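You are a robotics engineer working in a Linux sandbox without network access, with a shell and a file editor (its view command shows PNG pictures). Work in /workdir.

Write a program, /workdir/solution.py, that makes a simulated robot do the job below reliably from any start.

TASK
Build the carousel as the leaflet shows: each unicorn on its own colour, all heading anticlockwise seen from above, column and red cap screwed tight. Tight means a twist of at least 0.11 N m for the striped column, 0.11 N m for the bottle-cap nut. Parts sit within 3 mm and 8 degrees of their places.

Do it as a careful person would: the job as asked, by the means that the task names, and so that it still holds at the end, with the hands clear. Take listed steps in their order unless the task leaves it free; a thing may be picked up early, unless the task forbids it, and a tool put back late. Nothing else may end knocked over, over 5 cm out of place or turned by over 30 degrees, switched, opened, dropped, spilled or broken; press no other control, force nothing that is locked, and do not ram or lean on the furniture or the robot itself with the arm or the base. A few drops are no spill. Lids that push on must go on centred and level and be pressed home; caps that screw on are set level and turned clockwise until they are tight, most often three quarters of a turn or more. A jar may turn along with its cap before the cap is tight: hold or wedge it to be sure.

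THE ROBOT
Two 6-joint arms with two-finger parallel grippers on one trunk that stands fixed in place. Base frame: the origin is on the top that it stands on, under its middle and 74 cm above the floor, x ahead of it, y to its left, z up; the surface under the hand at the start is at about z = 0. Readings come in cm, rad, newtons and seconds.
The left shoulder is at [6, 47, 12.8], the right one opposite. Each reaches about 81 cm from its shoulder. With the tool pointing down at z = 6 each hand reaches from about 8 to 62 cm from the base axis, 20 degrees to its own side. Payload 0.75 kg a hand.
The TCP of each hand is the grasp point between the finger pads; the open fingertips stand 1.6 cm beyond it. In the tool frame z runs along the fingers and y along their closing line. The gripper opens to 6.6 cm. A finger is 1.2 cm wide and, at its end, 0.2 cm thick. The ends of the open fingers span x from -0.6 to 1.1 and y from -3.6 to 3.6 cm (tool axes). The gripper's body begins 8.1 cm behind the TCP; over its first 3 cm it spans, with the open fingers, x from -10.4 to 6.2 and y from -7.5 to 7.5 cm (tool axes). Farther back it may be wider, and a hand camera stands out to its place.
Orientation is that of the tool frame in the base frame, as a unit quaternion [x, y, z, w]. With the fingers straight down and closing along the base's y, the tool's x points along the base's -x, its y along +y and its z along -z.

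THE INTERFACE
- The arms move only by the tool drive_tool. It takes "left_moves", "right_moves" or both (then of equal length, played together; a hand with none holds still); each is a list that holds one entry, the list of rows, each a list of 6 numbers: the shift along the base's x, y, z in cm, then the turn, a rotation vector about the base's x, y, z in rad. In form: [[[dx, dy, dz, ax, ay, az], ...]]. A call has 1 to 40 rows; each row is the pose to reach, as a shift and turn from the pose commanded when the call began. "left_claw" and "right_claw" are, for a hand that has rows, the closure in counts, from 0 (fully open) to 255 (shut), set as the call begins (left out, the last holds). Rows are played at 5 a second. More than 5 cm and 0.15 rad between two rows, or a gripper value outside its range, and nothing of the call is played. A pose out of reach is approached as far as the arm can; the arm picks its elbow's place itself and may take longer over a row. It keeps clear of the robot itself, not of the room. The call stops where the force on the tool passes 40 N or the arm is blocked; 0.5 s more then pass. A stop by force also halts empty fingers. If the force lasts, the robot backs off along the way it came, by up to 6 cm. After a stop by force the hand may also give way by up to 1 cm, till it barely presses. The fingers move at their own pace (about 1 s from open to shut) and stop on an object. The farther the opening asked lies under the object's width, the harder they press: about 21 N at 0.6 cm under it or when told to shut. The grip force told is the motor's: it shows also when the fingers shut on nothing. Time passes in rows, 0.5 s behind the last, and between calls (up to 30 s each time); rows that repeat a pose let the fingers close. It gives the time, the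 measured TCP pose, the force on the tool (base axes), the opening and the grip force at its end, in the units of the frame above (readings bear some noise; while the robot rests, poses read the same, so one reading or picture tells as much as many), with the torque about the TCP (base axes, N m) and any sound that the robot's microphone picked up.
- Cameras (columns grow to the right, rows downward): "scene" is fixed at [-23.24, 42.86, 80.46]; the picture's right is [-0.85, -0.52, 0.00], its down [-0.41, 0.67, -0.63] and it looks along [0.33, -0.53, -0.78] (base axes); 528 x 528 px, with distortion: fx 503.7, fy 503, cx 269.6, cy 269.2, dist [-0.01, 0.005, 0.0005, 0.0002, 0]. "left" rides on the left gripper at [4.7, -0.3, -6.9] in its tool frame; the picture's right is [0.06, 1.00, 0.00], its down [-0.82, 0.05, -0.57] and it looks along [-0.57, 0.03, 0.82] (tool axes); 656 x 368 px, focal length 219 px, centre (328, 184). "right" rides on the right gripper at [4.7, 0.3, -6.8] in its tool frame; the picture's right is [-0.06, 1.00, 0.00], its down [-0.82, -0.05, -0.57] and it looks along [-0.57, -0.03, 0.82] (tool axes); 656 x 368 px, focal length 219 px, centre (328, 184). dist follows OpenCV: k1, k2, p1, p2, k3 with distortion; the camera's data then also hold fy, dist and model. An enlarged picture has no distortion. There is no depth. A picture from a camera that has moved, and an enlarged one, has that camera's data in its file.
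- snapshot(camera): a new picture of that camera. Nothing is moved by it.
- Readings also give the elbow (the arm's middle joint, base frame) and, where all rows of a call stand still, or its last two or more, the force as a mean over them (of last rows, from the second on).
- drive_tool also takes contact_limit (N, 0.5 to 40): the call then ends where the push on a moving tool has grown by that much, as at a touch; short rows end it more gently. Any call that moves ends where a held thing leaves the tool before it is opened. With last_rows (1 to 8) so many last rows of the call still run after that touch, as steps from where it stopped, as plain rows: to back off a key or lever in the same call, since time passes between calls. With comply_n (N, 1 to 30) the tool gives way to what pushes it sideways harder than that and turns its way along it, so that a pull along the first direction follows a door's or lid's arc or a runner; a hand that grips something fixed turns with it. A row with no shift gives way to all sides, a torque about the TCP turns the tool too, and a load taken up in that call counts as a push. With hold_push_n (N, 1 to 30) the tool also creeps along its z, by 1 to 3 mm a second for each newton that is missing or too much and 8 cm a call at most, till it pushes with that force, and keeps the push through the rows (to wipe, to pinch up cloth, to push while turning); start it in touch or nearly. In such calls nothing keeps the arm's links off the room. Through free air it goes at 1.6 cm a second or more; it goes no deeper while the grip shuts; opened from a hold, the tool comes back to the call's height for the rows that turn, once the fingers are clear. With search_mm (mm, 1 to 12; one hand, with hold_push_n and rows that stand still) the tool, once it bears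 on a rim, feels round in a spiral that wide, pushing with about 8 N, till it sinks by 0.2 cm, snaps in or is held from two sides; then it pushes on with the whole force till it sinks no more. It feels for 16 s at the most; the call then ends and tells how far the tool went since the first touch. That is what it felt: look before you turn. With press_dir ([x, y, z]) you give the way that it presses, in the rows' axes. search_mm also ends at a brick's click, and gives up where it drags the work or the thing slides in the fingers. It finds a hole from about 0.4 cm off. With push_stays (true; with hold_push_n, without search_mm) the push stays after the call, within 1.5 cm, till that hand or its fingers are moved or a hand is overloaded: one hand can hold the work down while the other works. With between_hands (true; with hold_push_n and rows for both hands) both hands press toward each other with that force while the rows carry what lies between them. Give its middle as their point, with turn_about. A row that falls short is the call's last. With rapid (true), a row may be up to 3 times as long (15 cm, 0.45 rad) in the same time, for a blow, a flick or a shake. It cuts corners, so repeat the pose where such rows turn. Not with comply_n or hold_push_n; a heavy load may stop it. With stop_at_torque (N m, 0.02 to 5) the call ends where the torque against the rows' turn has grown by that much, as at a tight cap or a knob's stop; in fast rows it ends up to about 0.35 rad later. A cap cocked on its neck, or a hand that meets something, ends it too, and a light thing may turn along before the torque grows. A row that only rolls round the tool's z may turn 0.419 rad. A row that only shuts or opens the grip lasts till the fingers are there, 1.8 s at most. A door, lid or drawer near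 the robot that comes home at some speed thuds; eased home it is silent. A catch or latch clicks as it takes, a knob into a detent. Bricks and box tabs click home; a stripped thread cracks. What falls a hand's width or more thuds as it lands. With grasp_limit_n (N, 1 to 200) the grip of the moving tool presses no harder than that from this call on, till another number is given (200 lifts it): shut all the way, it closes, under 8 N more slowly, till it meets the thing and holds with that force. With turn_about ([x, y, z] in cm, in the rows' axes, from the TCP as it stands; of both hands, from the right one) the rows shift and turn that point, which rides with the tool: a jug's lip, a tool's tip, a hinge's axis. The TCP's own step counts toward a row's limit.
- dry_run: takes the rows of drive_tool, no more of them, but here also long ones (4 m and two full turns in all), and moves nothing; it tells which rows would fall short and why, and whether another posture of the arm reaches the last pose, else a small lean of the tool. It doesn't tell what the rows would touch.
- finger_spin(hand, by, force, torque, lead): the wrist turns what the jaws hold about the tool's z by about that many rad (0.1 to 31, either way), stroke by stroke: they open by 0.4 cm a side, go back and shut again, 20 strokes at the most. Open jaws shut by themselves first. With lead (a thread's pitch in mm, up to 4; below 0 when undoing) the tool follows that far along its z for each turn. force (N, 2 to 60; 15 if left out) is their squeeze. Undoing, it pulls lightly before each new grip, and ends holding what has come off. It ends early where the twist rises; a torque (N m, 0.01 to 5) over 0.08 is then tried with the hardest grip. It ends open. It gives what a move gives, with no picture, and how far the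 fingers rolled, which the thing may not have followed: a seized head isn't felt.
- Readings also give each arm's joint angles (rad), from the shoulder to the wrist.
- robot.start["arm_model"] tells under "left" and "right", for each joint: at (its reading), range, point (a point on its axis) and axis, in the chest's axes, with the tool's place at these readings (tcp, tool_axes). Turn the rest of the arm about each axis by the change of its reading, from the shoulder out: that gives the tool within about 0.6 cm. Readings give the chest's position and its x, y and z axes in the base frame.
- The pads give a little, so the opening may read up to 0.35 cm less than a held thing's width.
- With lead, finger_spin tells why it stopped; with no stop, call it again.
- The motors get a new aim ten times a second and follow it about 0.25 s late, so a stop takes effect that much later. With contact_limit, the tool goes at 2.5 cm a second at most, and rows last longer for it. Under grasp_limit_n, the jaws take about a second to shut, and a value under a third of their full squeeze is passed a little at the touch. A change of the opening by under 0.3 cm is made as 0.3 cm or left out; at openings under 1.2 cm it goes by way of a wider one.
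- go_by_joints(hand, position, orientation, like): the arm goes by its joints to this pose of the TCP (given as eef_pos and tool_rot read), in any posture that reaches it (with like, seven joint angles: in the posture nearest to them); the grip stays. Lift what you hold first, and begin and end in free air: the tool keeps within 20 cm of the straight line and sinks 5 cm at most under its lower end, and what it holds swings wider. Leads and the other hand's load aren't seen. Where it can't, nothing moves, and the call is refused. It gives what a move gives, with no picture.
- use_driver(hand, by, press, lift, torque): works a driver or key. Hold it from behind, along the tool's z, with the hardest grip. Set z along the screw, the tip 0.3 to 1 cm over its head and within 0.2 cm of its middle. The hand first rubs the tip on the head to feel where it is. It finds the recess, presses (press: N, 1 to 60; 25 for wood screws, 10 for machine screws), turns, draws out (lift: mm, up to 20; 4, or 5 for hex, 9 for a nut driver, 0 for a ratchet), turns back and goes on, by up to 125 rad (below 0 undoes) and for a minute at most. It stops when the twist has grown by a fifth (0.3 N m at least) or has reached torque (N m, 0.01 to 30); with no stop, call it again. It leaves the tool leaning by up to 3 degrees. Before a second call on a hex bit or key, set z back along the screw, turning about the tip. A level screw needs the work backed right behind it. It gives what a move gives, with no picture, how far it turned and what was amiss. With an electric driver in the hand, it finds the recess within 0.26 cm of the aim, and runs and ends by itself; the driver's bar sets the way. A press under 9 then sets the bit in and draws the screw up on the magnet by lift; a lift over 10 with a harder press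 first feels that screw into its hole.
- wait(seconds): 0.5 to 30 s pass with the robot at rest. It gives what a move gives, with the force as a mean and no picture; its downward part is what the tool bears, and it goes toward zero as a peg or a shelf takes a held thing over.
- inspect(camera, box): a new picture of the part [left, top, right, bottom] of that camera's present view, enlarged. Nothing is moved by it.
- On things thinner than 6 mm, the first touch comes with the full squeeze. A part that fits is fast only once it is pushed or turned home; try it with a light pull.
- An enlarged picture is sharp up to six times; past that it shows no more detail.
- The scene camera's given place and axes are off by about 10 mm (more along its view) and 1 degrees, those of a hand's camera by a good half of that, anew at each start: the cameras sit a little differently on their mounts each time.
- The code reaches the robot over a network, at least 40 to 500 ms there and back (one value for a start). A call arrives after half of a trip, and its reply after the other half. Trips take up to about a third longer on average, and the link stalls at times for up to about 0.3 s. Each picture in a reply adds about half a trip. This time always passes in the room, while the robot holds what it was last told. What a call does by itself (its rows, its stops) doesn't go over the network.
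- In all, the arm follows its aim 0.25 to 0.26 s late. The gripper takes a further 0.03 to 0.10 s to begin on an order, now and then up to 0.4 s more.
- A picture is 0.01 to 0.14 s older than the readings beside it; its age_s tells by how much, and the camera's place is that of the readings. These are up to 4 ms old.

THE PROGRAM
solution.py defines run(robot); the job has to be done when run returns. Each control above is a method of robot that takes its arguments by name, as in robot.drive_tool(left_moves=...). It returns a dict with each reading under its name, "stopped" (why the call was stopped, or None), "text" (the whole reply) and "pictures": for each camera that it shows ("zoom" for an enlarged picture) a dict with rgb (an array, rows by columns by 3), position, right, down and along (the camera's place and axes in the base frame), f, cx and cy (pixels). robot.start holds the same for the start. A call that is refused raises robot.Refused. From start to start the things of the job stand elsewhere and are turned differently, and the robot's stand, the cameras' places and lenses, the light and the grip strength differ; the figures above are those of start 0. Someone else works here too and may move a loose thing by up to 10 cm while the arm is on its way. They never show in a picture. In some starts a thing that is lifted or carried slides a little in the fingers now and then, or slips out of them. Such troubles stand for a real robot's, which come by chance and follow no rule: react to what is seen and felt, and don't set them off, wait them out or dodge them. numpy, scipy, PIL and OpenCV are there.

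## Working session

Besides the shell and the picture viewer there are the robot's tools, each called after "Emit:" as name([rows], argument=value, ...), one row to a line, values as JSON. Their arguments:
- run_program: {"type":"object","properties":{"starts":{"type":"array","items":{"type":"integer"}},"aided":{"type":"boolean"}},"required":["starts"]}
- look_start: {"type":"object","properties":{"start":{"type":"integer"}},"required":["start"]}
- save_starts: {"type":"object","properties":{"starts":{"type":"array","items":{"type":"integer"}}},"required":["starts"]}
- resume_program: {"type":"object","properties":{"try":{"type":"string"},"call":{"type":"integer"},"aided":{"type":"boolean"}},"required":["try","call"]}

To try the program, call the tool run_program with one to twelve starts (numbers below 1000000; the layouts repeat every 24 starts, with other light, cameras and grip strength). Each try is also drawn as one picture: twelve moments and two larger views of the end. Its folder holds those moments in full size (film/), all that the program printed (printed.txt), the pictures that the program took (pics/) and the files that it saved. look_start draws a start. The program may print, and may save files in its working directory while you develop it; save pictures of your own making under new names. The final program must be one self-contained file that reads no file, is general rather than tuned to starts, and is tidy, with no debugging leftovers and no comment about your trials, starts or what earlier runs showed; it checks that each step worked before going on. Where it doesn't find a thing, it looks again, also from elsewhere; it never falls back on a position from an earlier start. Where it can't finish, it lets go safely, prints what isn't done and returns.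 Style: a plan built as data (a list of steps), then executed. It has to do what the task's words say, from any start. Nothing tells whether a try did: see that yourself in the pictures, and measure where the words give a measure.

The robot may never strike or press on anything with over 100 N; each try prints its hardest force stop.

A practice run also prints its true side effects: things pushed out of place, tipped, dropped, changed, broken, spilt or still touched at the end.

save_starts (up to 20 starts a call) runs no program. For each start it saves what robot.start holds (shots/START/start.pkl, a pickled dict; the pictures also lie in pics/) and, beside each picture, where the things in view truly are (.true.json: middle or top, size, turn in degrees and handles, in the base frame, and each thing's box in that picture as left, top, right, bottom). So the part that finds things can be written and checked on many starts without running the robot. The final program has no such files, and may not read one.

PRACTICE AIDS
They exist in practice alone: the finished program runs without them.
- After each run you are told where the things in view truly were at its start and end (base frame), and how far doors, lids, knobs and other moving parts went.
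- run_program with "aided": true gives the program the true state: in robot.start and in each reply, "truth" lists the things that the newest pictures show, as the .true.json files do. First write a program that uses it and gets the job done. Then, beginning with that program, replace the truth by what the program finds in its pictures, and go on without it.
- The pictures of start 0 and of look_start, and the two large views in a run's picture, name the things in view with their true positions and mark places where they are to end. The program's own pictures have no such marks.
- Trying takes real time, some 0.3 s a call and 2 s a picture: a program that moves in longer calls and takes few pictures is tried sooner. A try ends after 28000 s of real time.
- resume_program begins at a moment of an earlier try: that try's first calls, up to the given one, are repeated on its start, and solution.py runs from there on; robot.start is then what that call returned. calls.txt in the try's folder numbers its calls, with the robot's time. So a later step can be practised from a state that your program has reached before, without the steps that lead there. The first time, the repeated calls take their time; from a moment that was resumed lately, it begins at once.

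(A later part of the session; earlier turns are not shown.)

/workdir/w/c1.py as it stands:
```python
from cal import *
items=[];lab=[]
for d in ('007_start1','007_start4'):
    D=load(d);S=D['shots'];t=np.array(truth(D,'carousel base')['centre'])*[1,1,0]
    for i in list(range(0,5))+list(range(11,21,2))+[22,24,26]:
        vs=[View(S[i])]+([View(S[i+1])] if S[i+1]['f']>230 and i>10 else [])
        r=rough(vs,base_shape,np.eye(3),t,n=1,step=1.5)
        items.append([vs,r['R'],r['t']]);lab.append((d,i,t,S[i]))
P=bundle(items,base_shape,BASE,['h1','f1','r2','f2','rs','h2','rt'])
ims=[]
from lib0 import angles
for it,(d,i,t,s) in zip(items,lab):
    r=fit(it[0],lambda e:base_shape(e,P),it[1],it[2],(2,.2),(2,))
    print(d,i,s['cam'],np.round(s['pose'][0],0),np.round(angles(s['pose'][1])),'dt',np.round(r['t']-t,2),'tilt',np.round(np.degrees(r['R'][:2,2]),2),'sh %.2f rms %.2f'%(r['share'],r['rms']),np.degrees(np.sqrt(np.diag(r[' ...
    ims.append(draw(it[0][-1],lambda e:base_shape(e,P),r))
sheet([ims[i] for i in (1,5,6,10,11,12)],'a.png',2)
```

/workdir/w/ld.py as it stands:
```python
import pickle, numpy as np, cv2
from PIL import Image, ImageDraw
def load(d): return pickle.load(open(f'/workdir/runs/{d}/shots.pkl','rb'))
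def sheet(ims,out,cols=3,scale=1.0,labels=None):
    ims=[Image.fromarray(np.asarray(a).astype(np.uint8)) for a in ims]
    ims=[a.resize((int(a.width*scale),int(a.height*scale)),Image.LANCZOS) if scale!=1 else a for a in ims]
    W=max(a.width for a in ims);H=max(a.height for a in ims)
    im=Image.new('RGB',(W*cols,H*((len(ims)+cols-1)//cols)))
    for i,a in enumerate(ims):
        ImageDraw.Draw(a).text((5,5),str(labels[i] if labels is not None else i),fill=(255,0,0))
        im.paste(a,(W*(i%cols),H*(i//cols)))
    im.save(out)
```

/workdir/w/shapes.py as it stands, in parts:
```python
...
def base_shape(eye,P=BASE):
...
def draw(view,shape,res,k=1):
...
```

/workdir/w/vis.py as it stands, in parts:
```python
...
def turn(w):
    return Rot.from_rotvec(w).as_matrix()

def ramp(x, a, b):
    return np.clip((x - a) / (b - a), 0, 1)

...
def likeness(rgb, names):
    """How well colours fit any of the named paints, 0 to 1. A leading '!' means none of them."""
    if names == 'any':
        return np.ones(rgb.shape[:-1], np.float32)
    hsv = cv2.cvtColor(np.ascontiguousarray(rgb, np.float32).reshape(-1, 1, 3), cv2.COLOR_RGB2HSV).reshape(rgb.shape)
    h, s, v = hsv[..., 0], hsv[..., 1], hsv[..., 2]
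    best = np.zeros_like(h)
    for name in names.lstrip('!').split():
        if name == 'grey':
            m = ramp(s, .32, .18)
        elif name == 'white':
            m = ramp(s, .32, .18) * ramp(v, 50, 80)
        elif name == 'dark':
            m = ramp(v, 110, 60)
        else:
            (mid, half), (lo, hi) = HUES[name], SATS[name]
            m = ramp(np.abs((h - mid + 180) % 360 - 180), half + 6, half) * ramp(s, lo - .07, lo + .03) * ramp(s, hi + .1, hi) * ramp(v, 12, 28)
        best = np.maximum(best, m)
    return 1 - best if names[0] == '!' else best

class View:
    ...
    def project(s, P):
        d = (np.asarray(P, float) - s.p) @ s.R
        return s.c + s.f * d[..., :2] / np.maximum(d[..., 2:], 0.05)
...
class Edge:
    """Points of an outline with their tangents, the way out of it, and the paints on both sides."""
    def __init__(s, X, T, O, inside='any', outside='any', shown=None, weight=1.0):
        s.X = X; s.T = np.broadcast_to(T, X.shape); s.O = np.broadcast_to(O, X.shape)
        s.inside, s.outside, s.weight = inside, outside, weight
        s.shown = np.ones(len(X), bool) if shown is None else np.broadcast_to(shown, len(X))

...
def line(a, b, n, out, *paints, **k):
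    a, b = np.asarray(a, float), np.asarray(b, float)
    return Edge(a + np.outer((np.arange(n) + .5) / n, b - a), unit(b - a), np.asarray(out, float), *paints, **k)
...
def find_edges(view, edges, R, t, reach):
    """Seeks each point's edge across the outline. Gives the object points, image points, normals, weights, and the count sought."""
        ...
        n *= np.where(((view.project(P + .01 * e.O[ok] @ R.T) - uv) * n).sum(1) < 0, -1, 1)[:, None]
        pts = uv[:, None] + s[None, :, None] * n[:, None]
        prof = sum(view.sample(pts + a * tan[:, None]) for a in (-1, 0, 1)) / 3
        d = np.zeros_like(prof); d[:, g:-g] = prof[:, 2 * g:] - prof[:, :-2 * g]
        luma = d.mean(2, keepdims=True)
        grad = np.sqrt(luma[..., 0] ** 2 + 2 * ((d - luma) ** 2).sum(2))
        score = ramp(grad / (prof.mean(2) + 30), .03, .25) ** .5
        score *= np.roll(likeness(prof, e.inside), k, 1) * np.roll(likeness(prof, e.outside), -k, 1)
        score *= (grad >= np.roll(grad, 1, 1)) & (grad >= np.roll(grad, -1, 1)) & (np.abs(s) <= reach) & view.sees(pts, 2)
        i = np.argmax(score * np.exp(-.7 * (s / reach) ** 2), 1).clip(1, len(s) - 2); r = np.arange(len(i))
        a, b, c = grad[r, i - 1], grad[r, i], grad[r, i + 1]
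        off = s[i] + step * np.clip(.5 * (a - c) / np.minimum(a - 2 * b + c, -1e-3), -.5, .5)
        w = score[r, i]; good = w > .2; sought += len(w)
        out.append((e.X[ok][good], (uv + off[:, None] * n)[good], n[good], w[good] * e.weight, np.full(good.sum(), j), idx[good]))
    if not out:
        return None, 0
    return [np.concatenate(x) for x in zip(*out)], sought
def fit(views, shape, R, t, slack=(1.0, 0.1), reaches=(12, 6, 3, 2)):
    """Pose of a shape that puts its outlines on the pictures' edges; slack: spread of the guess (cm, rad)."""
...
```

```bash
cd /workdir/w; python3 -c "
from ld import *
S=load('007_start4')['shots']
def crop(i,x,y,w=262,h=147,k=3): return cv2.resize((255*(S[i]['rgb'][y:y+h,x:x+w]/255)**.5).astype(np.uint8),None,fx=k,fy=k,interpolation=cv2.INTER_CUBIC)
sheet([crop(10,0,80),crop(10,394,80),crop(8,190,80),crop(45,190,80)],'a.png',2)
from vis import *
def corners(s):
    g=s['rgb'].max(2); m=(g<85).astype(np.uint8); m=cv2.morphologyEx(m,cv2.MORPH_OPEN,np.ones((3,3)))
    cs,_=cv2.findContours(m,cv2.RETR_EXTERNAL,cv2.CHAIN_APPROX_NONE)
    v=View(s); p,R=s['pose']
    for c in sorted(cs,key=len)[-2:]:
        pts=cv2.approxPolyDP(c,2.0,True)[:,0]
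        print(s['cam'],s['opening'],pts.tolist())
for i in (10,6,8,47,43,45): corners(S[i])
"
```

```text
left 6.55 [[586, 167], [568, 222], [630, 367], [655, 367], [655, 184], [601, 168], [598, 171]]
left 6.55 [[163, 145], [146, 145], [0, 184], [0, 367], [110, 366], [170, 202]]
left 4.5 [[521, 164], [507, 219], [558, 367], [655, 367], [655, 204], [581, 180], [574, 186], [573, 181], [569, 184], [564, 181], [565, 184], [561, 185]]
left 4.5 [[231, 148], [227, 148], [226, 151], [223, 148], [215, 149], [0, 218], [0, 367], [189, 367], [233, 207]]
left 2.5 [[458, 161], [447, 217], [481, 344], [470, 347], [450, 344], [422, 347], [403, 353], [379, 367], [655, 367], [655, 230], [540, 188], [539, 191], [532, 185], [525, 191], [522, 190], [523, 186], [517, 190], [513, 188], [508, 191], [511, 195], [506, 195]]
left 2.5 [[289, 160], [286, 160], [285, 164], [280, 160], [282, 164], [276, 168], [273, 160], [266, 165], [255, 163], [247, 171], [246, 168], [0, 265], [0, 334], [153, 352], [99, 353], [84, 357], [77, 354], [55, 355], [42, 351], [32, 353], [29, 350], [13, 351], [0, 348], [0, 367], [265, 367], [295, 208], [295, 184], [291, 178], [293, 172], [284, 172], [281, 168], [286, 167]]
right 6.58 [[119, 136], [114, 136], [0, 192], [0, 367], [76, 367], [136, 196]]
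right 6.58 [[573, 106], [561, 170], [644, 336], [594, 352], [566, 367], [644, 338], [655, 356], [655, 129]]
right 4.5 [[189, 132], [16, 238], [12, 235], [14, 239], [1, 246], [0, 367], [18, 367], [23, 363], [24, 367], [156, 366], [196, 210], [208, 211], [210, 202], [200, 198], [201, 182], [198, 168], [202, 163], [195, 158]]
right 4.5 [[500, 110], [492, 173], [568, 359], [568, 363], [561, 367], [566, 367], [568, 363], [570, 367], [655, 367], [655, 136], [652, 136], [651, 141], [649, 137], [644, 140], [637, 137], [637, 140], [641, 141], [638, 147], [634, 143], [630, 143], [629, 147], [621, 146], [622, 150], [612, 156], [609, 153], [611, 150], [605, 153]]
right 2.5 [[430, 115], [429, 132], [421, 140], [417, 140], [411, 153], [416, 165], [426, 160], [428, 167], [431, 168], [427, 170], [427, 177], [432, 181], [430, 186], [437, 208], [441, 211], [439, 215], [443, 215], [443, 219], [447, 220], [443, 226], [450, 224], [452, 226], [449, 229], [456, 234], [452, 239], [456, 249], [450, 243], [450, 239], [447, 241], [450, 250], [454, 251], [454, 263], [458, 262], [456, 270], [486, 367], [655, 367], [655, 163], [623, 155], [615, 161], [608, 160], [605, 156], [608, 160], [606, 164], [612, 161], [612, 166], [609, 169], [607, 166], [601, 166], [602, 170], [599, 172], [595, 170], [599, 167], [592, 166], [595, 171], [594, 179], [589, 182], [582, 179], [580, 183], [586, 185], [580, 192], [576, 187], [573, 195], [566, 190], [566, 197]]
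right 2.5 [[257, 127], [252, 127], [229, 152], [167, 207], [159, 207], [157, 211], [154, 209], [152, 214], [151, 206], [146, 208], [145, 213], [149, 215], [147, 217], [135, 215], [127, 218], [126, 214], [122, 213], [123, 216], [117, 219], [117, 212], [114, 212], [114, 217], [109, 218], [107, 223], [102, 221], [106, 219], [103, 215], [94, 222], [94, 226], [89, 224], [88, 230], [82, 225], [85, 229], [80, 230], [80, 234], [78, 226], [67, 229], [66, 225], [63, 225], [62, 235], [69, 232], [74, 235], [73, 239], [72, 236], [62, 238], [57, 232], [51, 231], [56, 237], [51, 242], [49, 235], [46, 235], [47, 243], [41, 242], [36, 236], [22, 241], [16, 239], [15, 246], [20, 242], [22, 248], [16, 251], [10, 250], [7, 246], [9, 239], [6, 238], [5, 247], [0, 249], [3, 253], [1, 256], [4, 257], [0, 262], [0, 319], [21, 319], [25, 322], [27, 318], [39, 321], [22, 330], [0, 335], [0, 367], [235, 367], [265, 190]]
```

View /workdir/w/a.png

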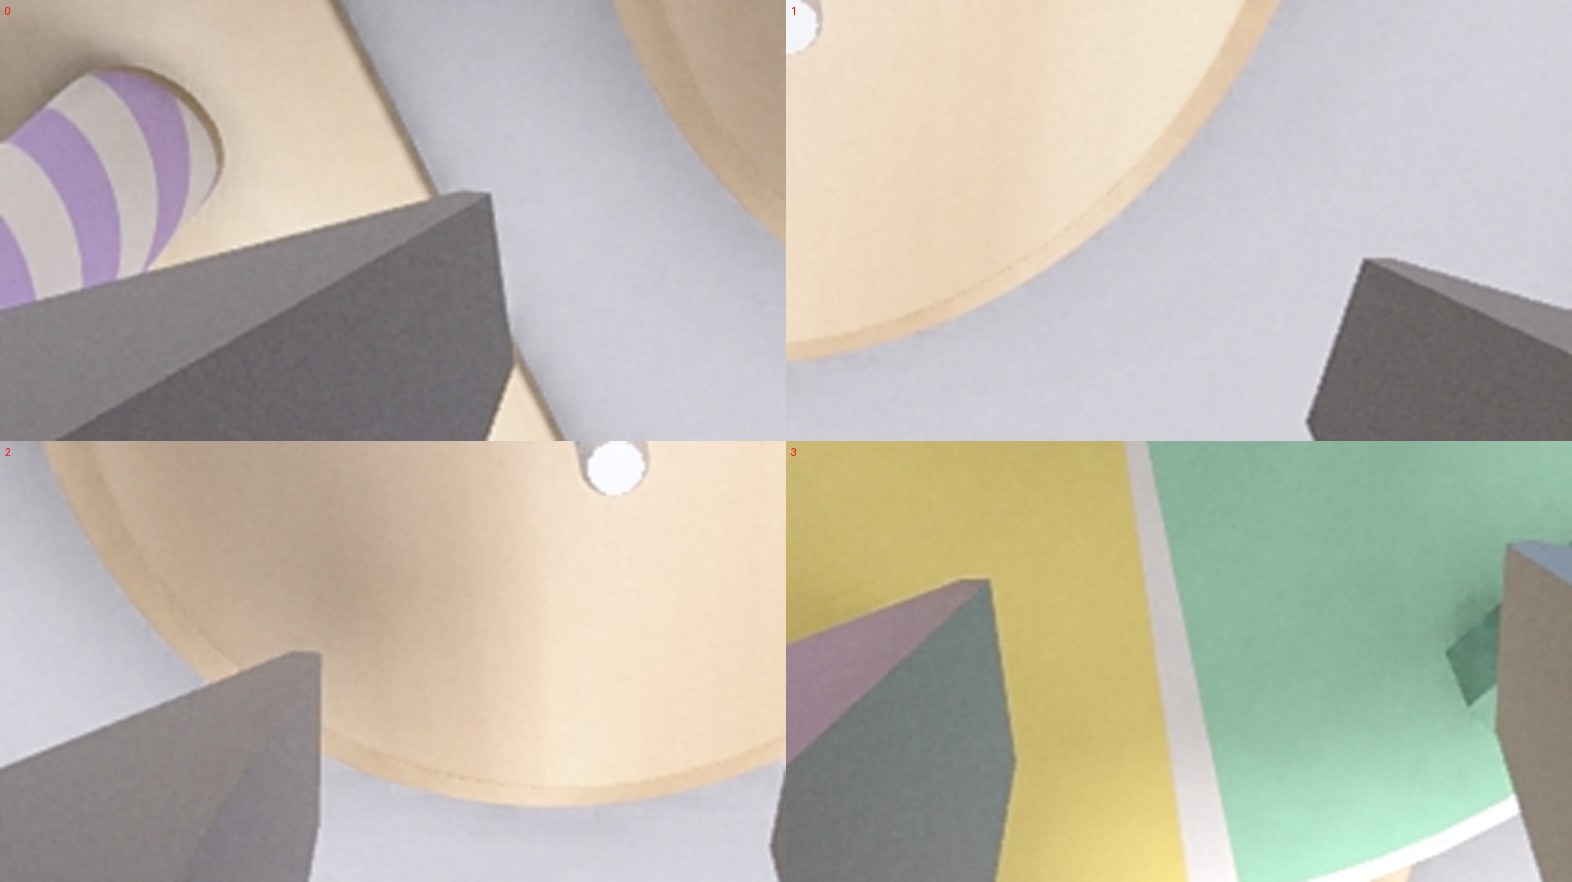

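```bash
cd /workdir/w; python3 - <<'EOF'
s=open('vis.py').read()
s=s.replace("shown=None, weight=1.0):","shown=None, weight=1.0, darker=0):").replace("s.inside, s.outside, s.weight = inside, outside, weight","s.inside, s.outside, s.weight, s.darker = inside, outside, weight, darker")
s=s.replace("        score *= (grad >= np.roll(grad, 1, 1))","        score *= e.darker * luma[..., 0] >= 0\n        score *= (grad >= np.roll(grad, 1, 1))")
s=s.replace("        elif name == 'dark':\n","        elif name == 'finger':\n            m = ramp(v, 135, 95) * ramp(s * v, 45, 25)\n        elif name == 'dark':\n")
open('vis.py','w').write(s)
EOF
cat >> shapes.py <<'EOF'
FINGER=dict(ax=1.0,ay=.05,az=1.5,bx=0.,by=0.,bz=1.5,cx=-1.3,cy=.3,cz=-3.,ox=1.0,oy=.25,dx=1.9,dy=1.3,dz=-1.5)
def finger_shape(eye,P=FINGER,opening=6.6):
    E=[]
    for sg in (-1,1):
        pt=lambda x,y,z:np.array([x,sg*(y+opening/2),z])
        A,B,C=pt(P['ax'],P['ay'],P['az']),pt(P['bx'],P['by'],P['bz']),pt(P['cx'],P['cy'],P['cz'])
        O,D=pt(P['ox'],P['oy'],P['az']),pt(P['dx'],P['dy'],P['dz'])
        k=dict(darker=1)
        E+=[line(A*.9+B*.1,A*.1+B*.9,14,[0,-sg,0],'finger','any',**k),line(B*.97+C*.03,C,40,[0,-sg,0],'finger','any',**k),line(O*.97+D*.03,D,40,[1,0,0],'finger','any',**k)]
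    return E
def in_tool(s):
    v=View(s); p,R=s['pose']; v.p=(v.p-p)@R; v.R=R.T@v.R; return v
EOF
cat > c2.py <<'EOF'
from cal import *
from scipy.optimize import least_squares
groups=[]
for d in ('007_start1','007_start4'):
    S=load(d)['shots']
    for h in ('left','right'):
        groups.append([(in_tool(s),s['opening']) for s in S if s['cam']==h and s['tag']=='claw'])
for k in range(24):
    st=pickle.load(open(f'../shots/{k}/start.pkl','rb'))
    for h in ('left','right'):
        s=dict(st['pictures'][h]); s['pose']=(np.array(st[h+'_eef_pos']),Rot.from_quat(st[h+'_tool_rot']).as_matrix())
        groups.append([(in_tool(s),st[h+'_opening'])])
print(groups[0][0][0].p,groups[0][0][0].R,groups[1][0][0].p,groups[1][0][0].R)
P=dict(FINGER); free=['ax','ay','az','bx','by','bz','cx','cy','ox','oy','dx','dy']
poses=[np.zeros(6) for g in groups]
for i,g in enumerate(groups):
    v,o=[x for x in g if x[1]>6][0]
    best=max((fit([v],lambda e:finger_shape(e,P,o),np.eye(3),np.array([dx,dy,0.]),(.5,.01),(16,10,6)) for dx in (-.4,.4) for dy in (-.4,.4)),key=lambda r:r['count'])
    poses[i]=np.r_[best['t'],Rot.from_matrix(best['R']).as_rotvec()]
for reach in (12,8,6,4,3,2,2):
    M=[[find_edges(v,finger_shape(None,P,o),turn(x[3:]),x[:3],reach*(1.5 if v.f>300 else 1))[0] for v,o in g] for g,x in zip(groups,poses)]
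    def resid(i,Pn,x):
        out=[]
        for (v,o),(X,uv,n,w,j,idx) in zip(groups[i],M[i]):
            E=finger_shape(None,Pn,o); off=np.r_[0,np.cumsum([len(e.X) for e in E])]; Xn=np.concatenate([e.X for e in E])[off[j]+idx]
            out.append(((uv-v.project(Xn@turn(x[3:]).T+x[:3]))*n).sum(1)*np.sqrt(w))
        return np.concatenate(out)
    for itn in range(2):
        nf=len(free); H=np.zeros((nf+6*len(groups),)*2); b=np.zeros(len(H)); allr=[]
        for i,x in enumerate(poses):
            r0=resid(i,P,x); J=np.zeros((len(r0),nf+6))
            for a,k in enumerate(free): J[:,a]=(resid(i,{**P,k:P[k]+1e-4},x)-r0)/1e-4
            for a in range(6): J[:,nf+a]=(resid(i,P,x+np.eye(6)[a]*1e-5)-r0)/1e-5
            w=1/(1+(r0/(reach/3))**2)**2/.5**2; ix=np.r_[np.arange(nf),nf+6*i+np.arange(6)]
            H[np.ix_(ix,ix)]+=J.T@(J*w[:,None]); b[ix]-=J.T@(w*r0); allr.append(r0)
            pr=1/np.r_[.35,.35,.35,.008,.008,.008]**2; H[ix[nf:],ix[nf:]]+=pr; b[ix[nf:]]-=pr*x
        H[np.arange(nf),np.arange(nf)]+=10
        x=np.linalg.solve(H,b)
        for a,k in enumerate(free): P[k]+=x[a]
        for i in range(len(poses)): poses[i]=poses[i]+x[nf+6*i:nf+6*i+6]
    print(reach,np.median(np.abs(np.concatenate(allr))).round(3),{k:round(float(P[k]),3) for k in free})
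X=np.array(poses); X[:,3:]*=57.3
print(X[:4].round(2)); print(X[4:12].round(2)); print(X.mean(0).round(2),X.std(0).round(2)); print([round(float(np.mean(np.abs(r)<.7)),2) for r in allr])
print({k:round(float(v),3) for k,v in P.items()})
sheet([draw(groups[i][j][0],lambda e:finger_shape(e,P,groups[i][j][1]),dict(R=turn(poses[i][3:]),t=poses[i][:3])) for i,j in ((0,2),(1,5),(4,0),(9,0))],'a.png',2)
EOF
time python3 c2.py
```

```text
[ 4.8206983  -0.22612022 -6.70869864] [[ 5.94053280e-02 -8.17030081e-01 -5.73526681e-01]
 [ 9.98233940e-01  4.85691176e-02  3.42058794e-02]
 [-9.15475792e-05 -5.74545810e-01  8.18472421e-01]] [ 4.78390658  0.28228478 -6.86319555] [[-5.99540154e-02 -8.17425557e-01 -5.72905729e-01]
 [ 9.98200863e-01 -4.86686179e-02 -3.50200334e-02]
 [ 7.43740309e-04 -5.73974585e-01  8.18872776e-01]]
12 0.252 {'ax': 1.423, 'ay': 0.023, 'az': 1.997, 'bx': 0.091, 'by': -0.004, 'bz': 1.951, 'cx': -1.633, 'cy': 0.462, 'ox': 1.008, 'oy': 0.391, 'dx': 1.868, 'dy': 1.585}
8 0.128 {'ax': 2.192, 'ay': 0.02, 'az': 1.442, 'bx': 0.111, 'by': -0.017, 'bz': 1.385, 'cx': -1.501, 'cy': 0.439, 'ox': 1.057, 'oy': 0.203, 'dx': 1.643, 'dy': 1.489}
6 0.093 {'ax': 2.347, 'ay': 0.02, 'az': 1.341, 'bx': 0.124, 'by': -0.017, 'bz': 1.307, 'cx': -1.448, 'cy': 0.424, 'ox': 1.082, 'oy': 0.194, 'dx': 1.659, 'dy': 1.412}
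4 0.086 {'ax': 2.364, 'ay': 0.014, 'az': 1.344, 'bx': 0.128, 'by': -0.017, 'bz': 1.31, 'cx': -1.45, 'cy': 0.426, 'ox': 1.09, 'oy': 0.19, 'dx': 1.661, 'dy': 1.426}
3 0.083 {'ax': 2.367, 'ay': 0.012, 'az': 1.338, 'bx': 0.13, 'by': -0.018, 'bz': 1.302, 'cx': -1.45, 'cy': 0.426, 'ox': 1.091, 'oy': 0.191, 'dx': 1.659, 'dy': 1.429}
2 0.08 {'ax': 2.358, 'ay': 0.011, 'az': 1.334, 'bx': 0.131, 'by': -0.018, 'bz': 1.296, 'cx': -1.449, 'cy': 0.426, 'ox': 1.09, 'oy': 0.194, 'dx': 1.657, 'dy': 1.432}
2 0.079 {'ax': 2.356, 'ay': 0.011, 'az': 1.338, 'bx': 0.131, 'by': -0.018, 'bz': 1.294, 'cx': -1.449, 'cy': 0.426, 'ox': 1.089, 'oy': 0.193, 'dx': 1.657, 'dy': 1.432}
[[ 0.49 -0.32  0.18  0.66 -0.4   0.26]
 [-0.03 -0.64  0.06  0.09  0.06 -0.42]
 [ 0.22  0.62 -0.19  0.21 -0.45 -0.38]
 [ 0.76  0.29 -0.47  0.44  0.61 -0.22]]
[[-0.05 -0.28  0.59 -0.34 -0.26  0.13]
 [ 0.26 -0.18 -0.19 -0.63  0.11 -1.66]
 [ 0.3  -0.42  0.19  0.48 -0.35 -0.01]
 [-0.02 -0.66  0.1   0.17  0.08 -0.27]
 [ 1.13 -0.29 -0.61 -0.1  -0.31 -0.39]
 [ 0.58  0.3  -0.07  0.29 -0.23 -0.68]
 [-0.37 -0.13  0.78 -0.06 -0.1   0.51]
 [-0.4   0.03  0.32  1.15  0.6   1.3 ]]
[-0.   -0.04  0.    0.08  0.    0.12] [0.46 0.37 0.45 0.47 0.35 0.83]
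[0.84, 0.99, 0.88, 0.93, 0.99, 0.94, 0.97, 0.98, 0.93, 1.0, 0.99, 0.95, 0.99, 0.97, 0.99, 1.0, 0.98, 1.0, 1.0, 1.0, 0.97, 0.99, 0.96, 0.99, 1.0, 0.99, 0.99, 0.98, 0.95, 0.97, 0.99, 0.98, 0.98, 0.97, 0.82, 0.99, 0.99, 0.98, 0.99, 0.96, 0.94, 1.0, 0.99, 0.95, 0.96, 1.0, 0.99, 0.96, 0.95, 0.95, 1.0, 1.0]
{'ax': 2.356, 'ay': 0.011, 'az': 1.338, 'bx': 0.131, 'by': -0.018, 'bz': 1.294, 'cx': -1.449, 'cy': 0.426, 'cz': -3.0, 'ox': 1.089, 'oy': 0.193, 'dx': 1.657, 'dy': 1.432, 'dz': -1.5}
real	0m10.056s
user	0m9.578s
sys	0m0.360s
```

View /workdir/w/a.png

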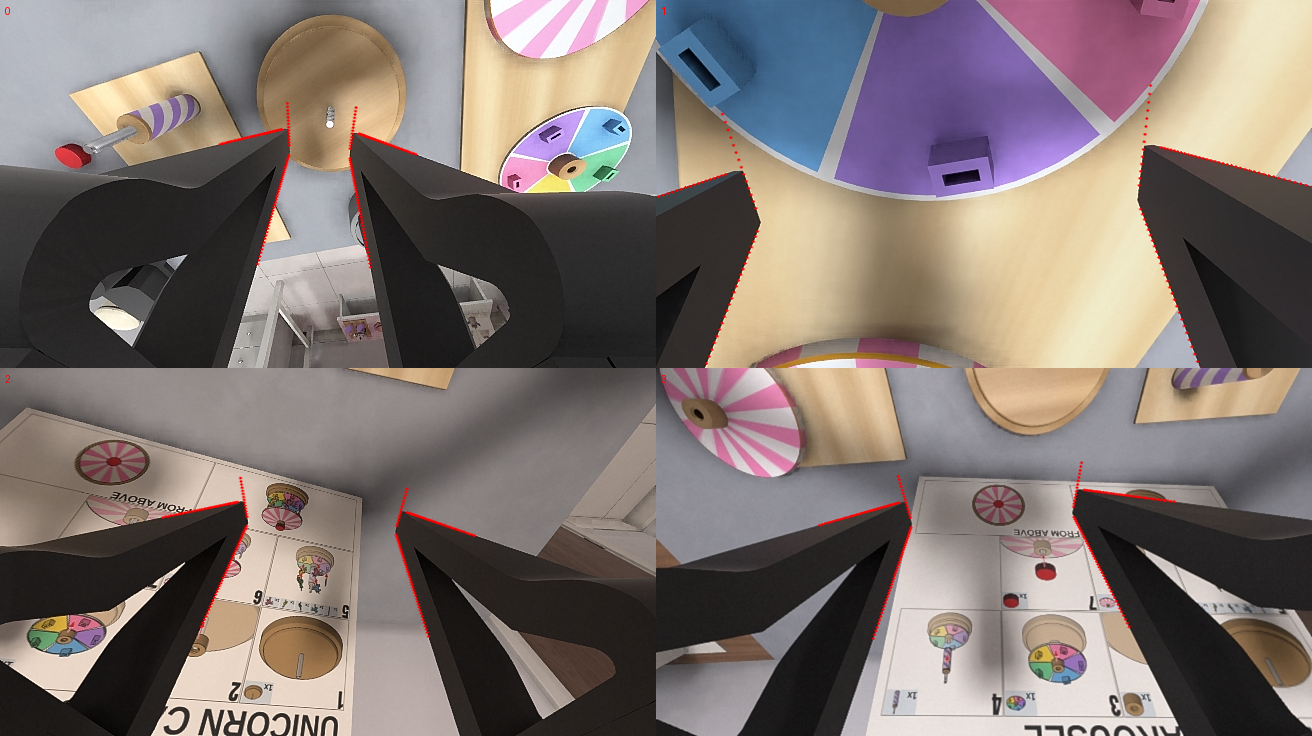

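```bash
cd /workdir/w; python3 - <<'EOF'
s=open('shapes.py').read()
a=s.index('FINGER=');b=s.index('def finger_shape')
s=s[:a]+"FINGER=dict(ax=1.09,ay=-.005,az=1.31,bx=.131,by=-.018,bz=1.294,cx=-1.449,cy=.426,cz=-3.,ox=1.089,oy=.193,dx=1.657,dy=1.432,dz=-1.5)\n"+s[b:]
s+='''
def finger_mask(v,p,R,opening,P=FINGER):
    h,w=v.img.shape[:2]; m=np.zeros((h,w),np.uint8)
    for sg in (-1,1):
        pts=[(P['ax'],0,P['az']),(P['bx'],0,P['bz']),(-2.6,.75,-6.1),(-2.6,20,-6.1),(1.9,40,-2.6),(1.9,1.9,-2.6),(P['ox'],P['oy'],P['az'])]
        uv=v.project(np.array([[x,sg*(y+opening/2),z] for x,y,z in pts])@R.T+p)
        cv2.fillPoly(m,[np.round(uv).astype(np.int32)],1)
    v.mask=cv2.dilate(m,np.ones((5,5),np.uint8))>0
def mount_of(shots):
    vs=[(in_tool(s),s['opening']) for s in shots]
    v,o=[x for x in vs if x[1]>6][0]
    best=max((fit([v],lambda e:finger_shape(e,FINGER,o),np.eye(3),np.array([dx,dy,0.]),(.5,.01),(16,10,6,3,2)) for dx in (-.4,.4) for dy in (-.4,.4)),key=lambda r:r['count'])
    from scipy.optimize import least_squares
    x=np.r_[best['t'],Rot.from_matrix(best['R']).as_rotvec()]
    for reach in (4,2):
        M=[find_edges(v,finger_shape(None,FINGER,o),turn(x[3:]),x[:3],reach)[0] for v,o in vs]
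        f=lambda x:np.concatenate([((m[1]-v.project(m[0]@turn(x[3:]).T+x[:3]))*m[2]).sum(1)/.4 for (v,o),m in zip(vs,M)]+[x/np.r_[.45,.45,.45,.01,.01,.01]])
        x=least_squares(f,x,loss='soft_l1').x
    return x
def mounted(s,x):
    v=in_tool(s); Rm=turn(x[3:]); v.p=(v.p-x[:3])@Rm; v.R=Rm.T@v.R
    p,R=s['pose']; v.p=R@v.p+p; v.R=R@v.R; finger_mask(v,p,R,s['opening']); return v
'''
open('shapes.py','w').write(s)
s=open('c1.py').read()
s=s.replace("    for i in list(","    M={h:mount_of([s for s in S if s['cam']==h and s['tag']=='claw']) for h in ('left','right')}; print({h:np.round(x*[1,1,1,57,57,57],2) for h,x in M.items()})\n    for i in list(")
s=s.replace("View(S[i])","mounted(S[i],M[S[i]['cam']])").replace("View(S[i+1])","mounted(S[i+1],M[S[i]['cam']])").replace("n=1,step=1.5","n=2,step=.8")
open('c1.py','w').write(s)
EOF
time python3 c1.py
```

```text
{'left': array([ 0.5 , -0.31,  0.18,  0.67, -0.26,  0.24]), 'right': array([ 0.25, -0.34, -0.8 , -2.23, -0.48,  0.12])}
{'left': array([ 0.23,  0.62, -0.18,  0.19, -0.26, -0.38]), 'right': array([ 0.76,  0.29, -0.47,  0.37,  0.73, -0.24])}
4 med 0.274 {'h1': 2.287, 'f1': 0.512, 'r2': 7.15, 'f2': 0.568, 'rs': 0.387, 'h2': 3.113, 'rt': 0.325}
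3 med 0.251 {'h1': 2.343, 'f1': 0.565, 'r2': 7.161, 'f2': 0.614, 'rs': 0.383, 'h2': 3.124, 'rt': 0.323}
2 med 0.163 {'h1': 2.325, 'f1': 0.563, 'r2': 7.179, 'f2': 0.595, 'rs': 0.385, 'h2': 3.1, 'rt': 0.313}
2 med 0.175 {'h1': 2.329, 'f1': 0.57, 'r2': 7.178, 'f2': 0.582, 'rs': 0.384, 'h2': 3.106, 'rt': 0.315}
sd {'h1': 0.021, 'f1': 0.022, 'r2': 0.004, 'f2': 0.017, 'rs': 0.001, 'h2': 0.016, 'rt': 0.008}
007_start1 0 left [19.  3. 20.] [40.  0.  0.] dt [-1.24  0.01  0.55] tilt [3.3  0.37] sh 0.81 rms 0.32 [0.7  0.22]
007_start1 1 left [19.  3. 20.] [-20.  -1.  -0.] dt [-1.28  0.26  1.  ] tilt [ 3.15 -0.26] sh 0.58 rms 0.40 [0.73 0.49]
007_start1 2 left [19.  3. 20.] [-80.  -0.  -1.] dt [-1.03  0.13  0.57] tilt [2.49 0.86] sh 0.88 rms 0.38 [0.56 0.26]
007_start1 3 left [19.  3. 20.] [-140.    1.   -1.] dt [-0.66  0.11  1.06] tilt [1.87 1.06] sh 0.60 rms 0.35 [0.49 0.39]
007_start1 4 left [19.  3. 20.] [160.   1.   0.] dt [-1.54 -0.08 -1.45] tilt [1.32 1.71] sh 0.23 rms 0.26 [0.88 1.49]
007_start1 11 left [17.  6. 10.] [-90.  -3.   0.] dt [-0.6   0.49  0.64] tilt [2.69 0.22] sh 0.56 rms 0.36 [0.56 0.11]
007_start1 13 left [17. 15. 17.] [-90.  35.  -0.] dt [-0.12  0.29  0.7 ] tilt [1.49 1.46] sh 0.74 rms 0.35 [0.35 0.32]
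007_start1 15 left [12. 14. 17.] [-41.  36.   1.] dt [-0.73  1.47 -0.74] tilt [ 2.04 -1.09] sh 0.85 rms 0.32 [0.52 0.26]
007_start1 17 left [24. 11. 17.] [-138.   36.   -2.] dt [ 0.26 -0.62  1.55] tilt [1.49 3.02] sh 0.65 rms 0.42 [0.4  0.56]
007_start1 19 left [17.  7. 24.] [-81. -21.   0.] dt [-1.3   0.19  2.26] tilt [2.97 2.08] sh 0.23 rms 0.22 [0.92 0.52]
007_start1 22 right [17.  3. 20.] [90. -0.  1.] dt [-0.99 -0.39  0.88] tilt [ 1.99 -1.9 ] sh 0.25 rms 0.27 [0.64 0.45]
007_start1 24 right [16. -8. 16.] [90. 34.  0.] dt [0.59 0.39 0.14] tilt [ 0.5  -1.36] sh 0.78 rms 0.28 [0.21 0.26]
007_start1 26 right [ 15. -10.  12.] [83. 52. -1.] dt [ 2.52 -0.44 -0.  ] tilt [-0.3  -0.14] sh 0.69 rms 0.33 [0.2  0.11]
007_start4 0 left [22. -2. 20.] [39.  0. -0.] dt [ 0.22 -1.02  0.06] tilt [-2.08  0.78] sh 0.85 rms 0.50 [0.53 0.3 ]
007_start4 1 left [22. -2. 20.] [-19.  -1.   0.] dt [ 0.36 -0.94 -0.2 ] tilt [-2.64  0.78] sh 0.82 rms 0.41 [0.65 0.38]
007_start4 2 left [22. -2. 20.] [-80.  -0.  -1.] dt [ 0.47 -0.65  0.51] tilt [-2.01  0.18] sh 0.57 rms 0.31 [0.53 0.31]
007_start4 3 left [22. -2. 20.] [-140.    1.   -1.] dt [ 0.57 -0.97  0.1 ] tilt [-1.77  0.85] sh 0.90 rms 0.27 [0.43 0.29]
007_start4 4 left [22. -2. 20.] [160.   1.  -0.] dt [ 0.52 -1.17  0.15] tilt [-1.96  0.91] sh 0.68 rms 0.30 [0.46 0.35]
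007_start4 11 left [20.  0. 10.] [-90.  -3.   0.] dt [ 0.24 -0.67  0.18] tilt [-1.66  0.79] sh 0.75 rms 0.32 [0.3  0.16]
007_start4 13 left [20. 10. 17.] [-90.  35.  -0.] dt [ 0.51 -0.14  0.23] tilt [-0.99  0.62] sh 0.91 rms 0.24 [0.24 0.13]
007_start4 15 left [15.  8. 18.] [-40.  36.   1.] dt [-0.83 -1.06  0.66] tilt [-0.45  2.09] sh 0.87 rms 0.27 [0.18 0.39]
007_start4 17 left [28.  6. 17.] [-139.   36.   -1.] dt [ 0.89 -0.22 -0.54] tilt [-1.07 -0.66] sh 0.82 rms 0.25 [0.26 0.2 ]
007_start4 19 left [28.  6. 17.] [-139.   36.   -1.] dt [ 0.9  -0.21 -0.52] tilt [-1.1  -0.67] sh 0.79 rms 0.26 [0.27 0.2 ]
007_start4 22 right [20. -2. 20.] [89. -0.  1.] dt [ 0.55 -0.77  0.13] tilt [-1.24  1.3 ] sh 0.55 rms 0.43 [0.34 0.34]
007_start4 24 right [ 20. -14.  16.] [91. 34.  0.] dt [ 0.03 -0.83 -0.45] tilt [-0.33  0.82] sh 0.79 rms 0.26 [0.19 0.22]
007_start4 26 right [ 18. -16.  11.] [81. 56. -2.] dt [-0.5  -0.49 -0.43] tilt [-0.12  0.39] sh 0.72 rms 0.28 [0.11 0.13]
real	0m24.217s
user	0m24.179s
sys	0m0.210s
```

```bash
cd /workdir/w; cat >> c1.py <<'EOF'
def resplot(it,k=-1,mag=12):
    r=fit(it[0],lambda e:base_shape(e,P),it[1],it[2],(2,.2),(2,))
    v,f,_=r['found'][k]; im=cv2.resize(v.img.astype(np.uint8),None,fx=1.2,fy=1.2)
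    pr=v.project(f[0]@r['R'].T+r['t']); d=((f[1]-pr)*f[2]).sum(1)
    for u,n,dd in zip(pr,f[2],d): cv2.line(im,tuple(np.round(u*1.2*16).astype(int)),tuple(np.round((u+n*dd*mag)*1.2*16).astype(int)),(255,0,0) if dd>0 else (0,0,255),1,cv2.LINE_AA,4)
    return im
sheet([resplot(items[i]) for i in (0,5,6,13,18,23)]+[ims[4],ims[10]],'a.png',2)
EOF
python3 c1.py >/dev/null
```

```text
(no output)
```

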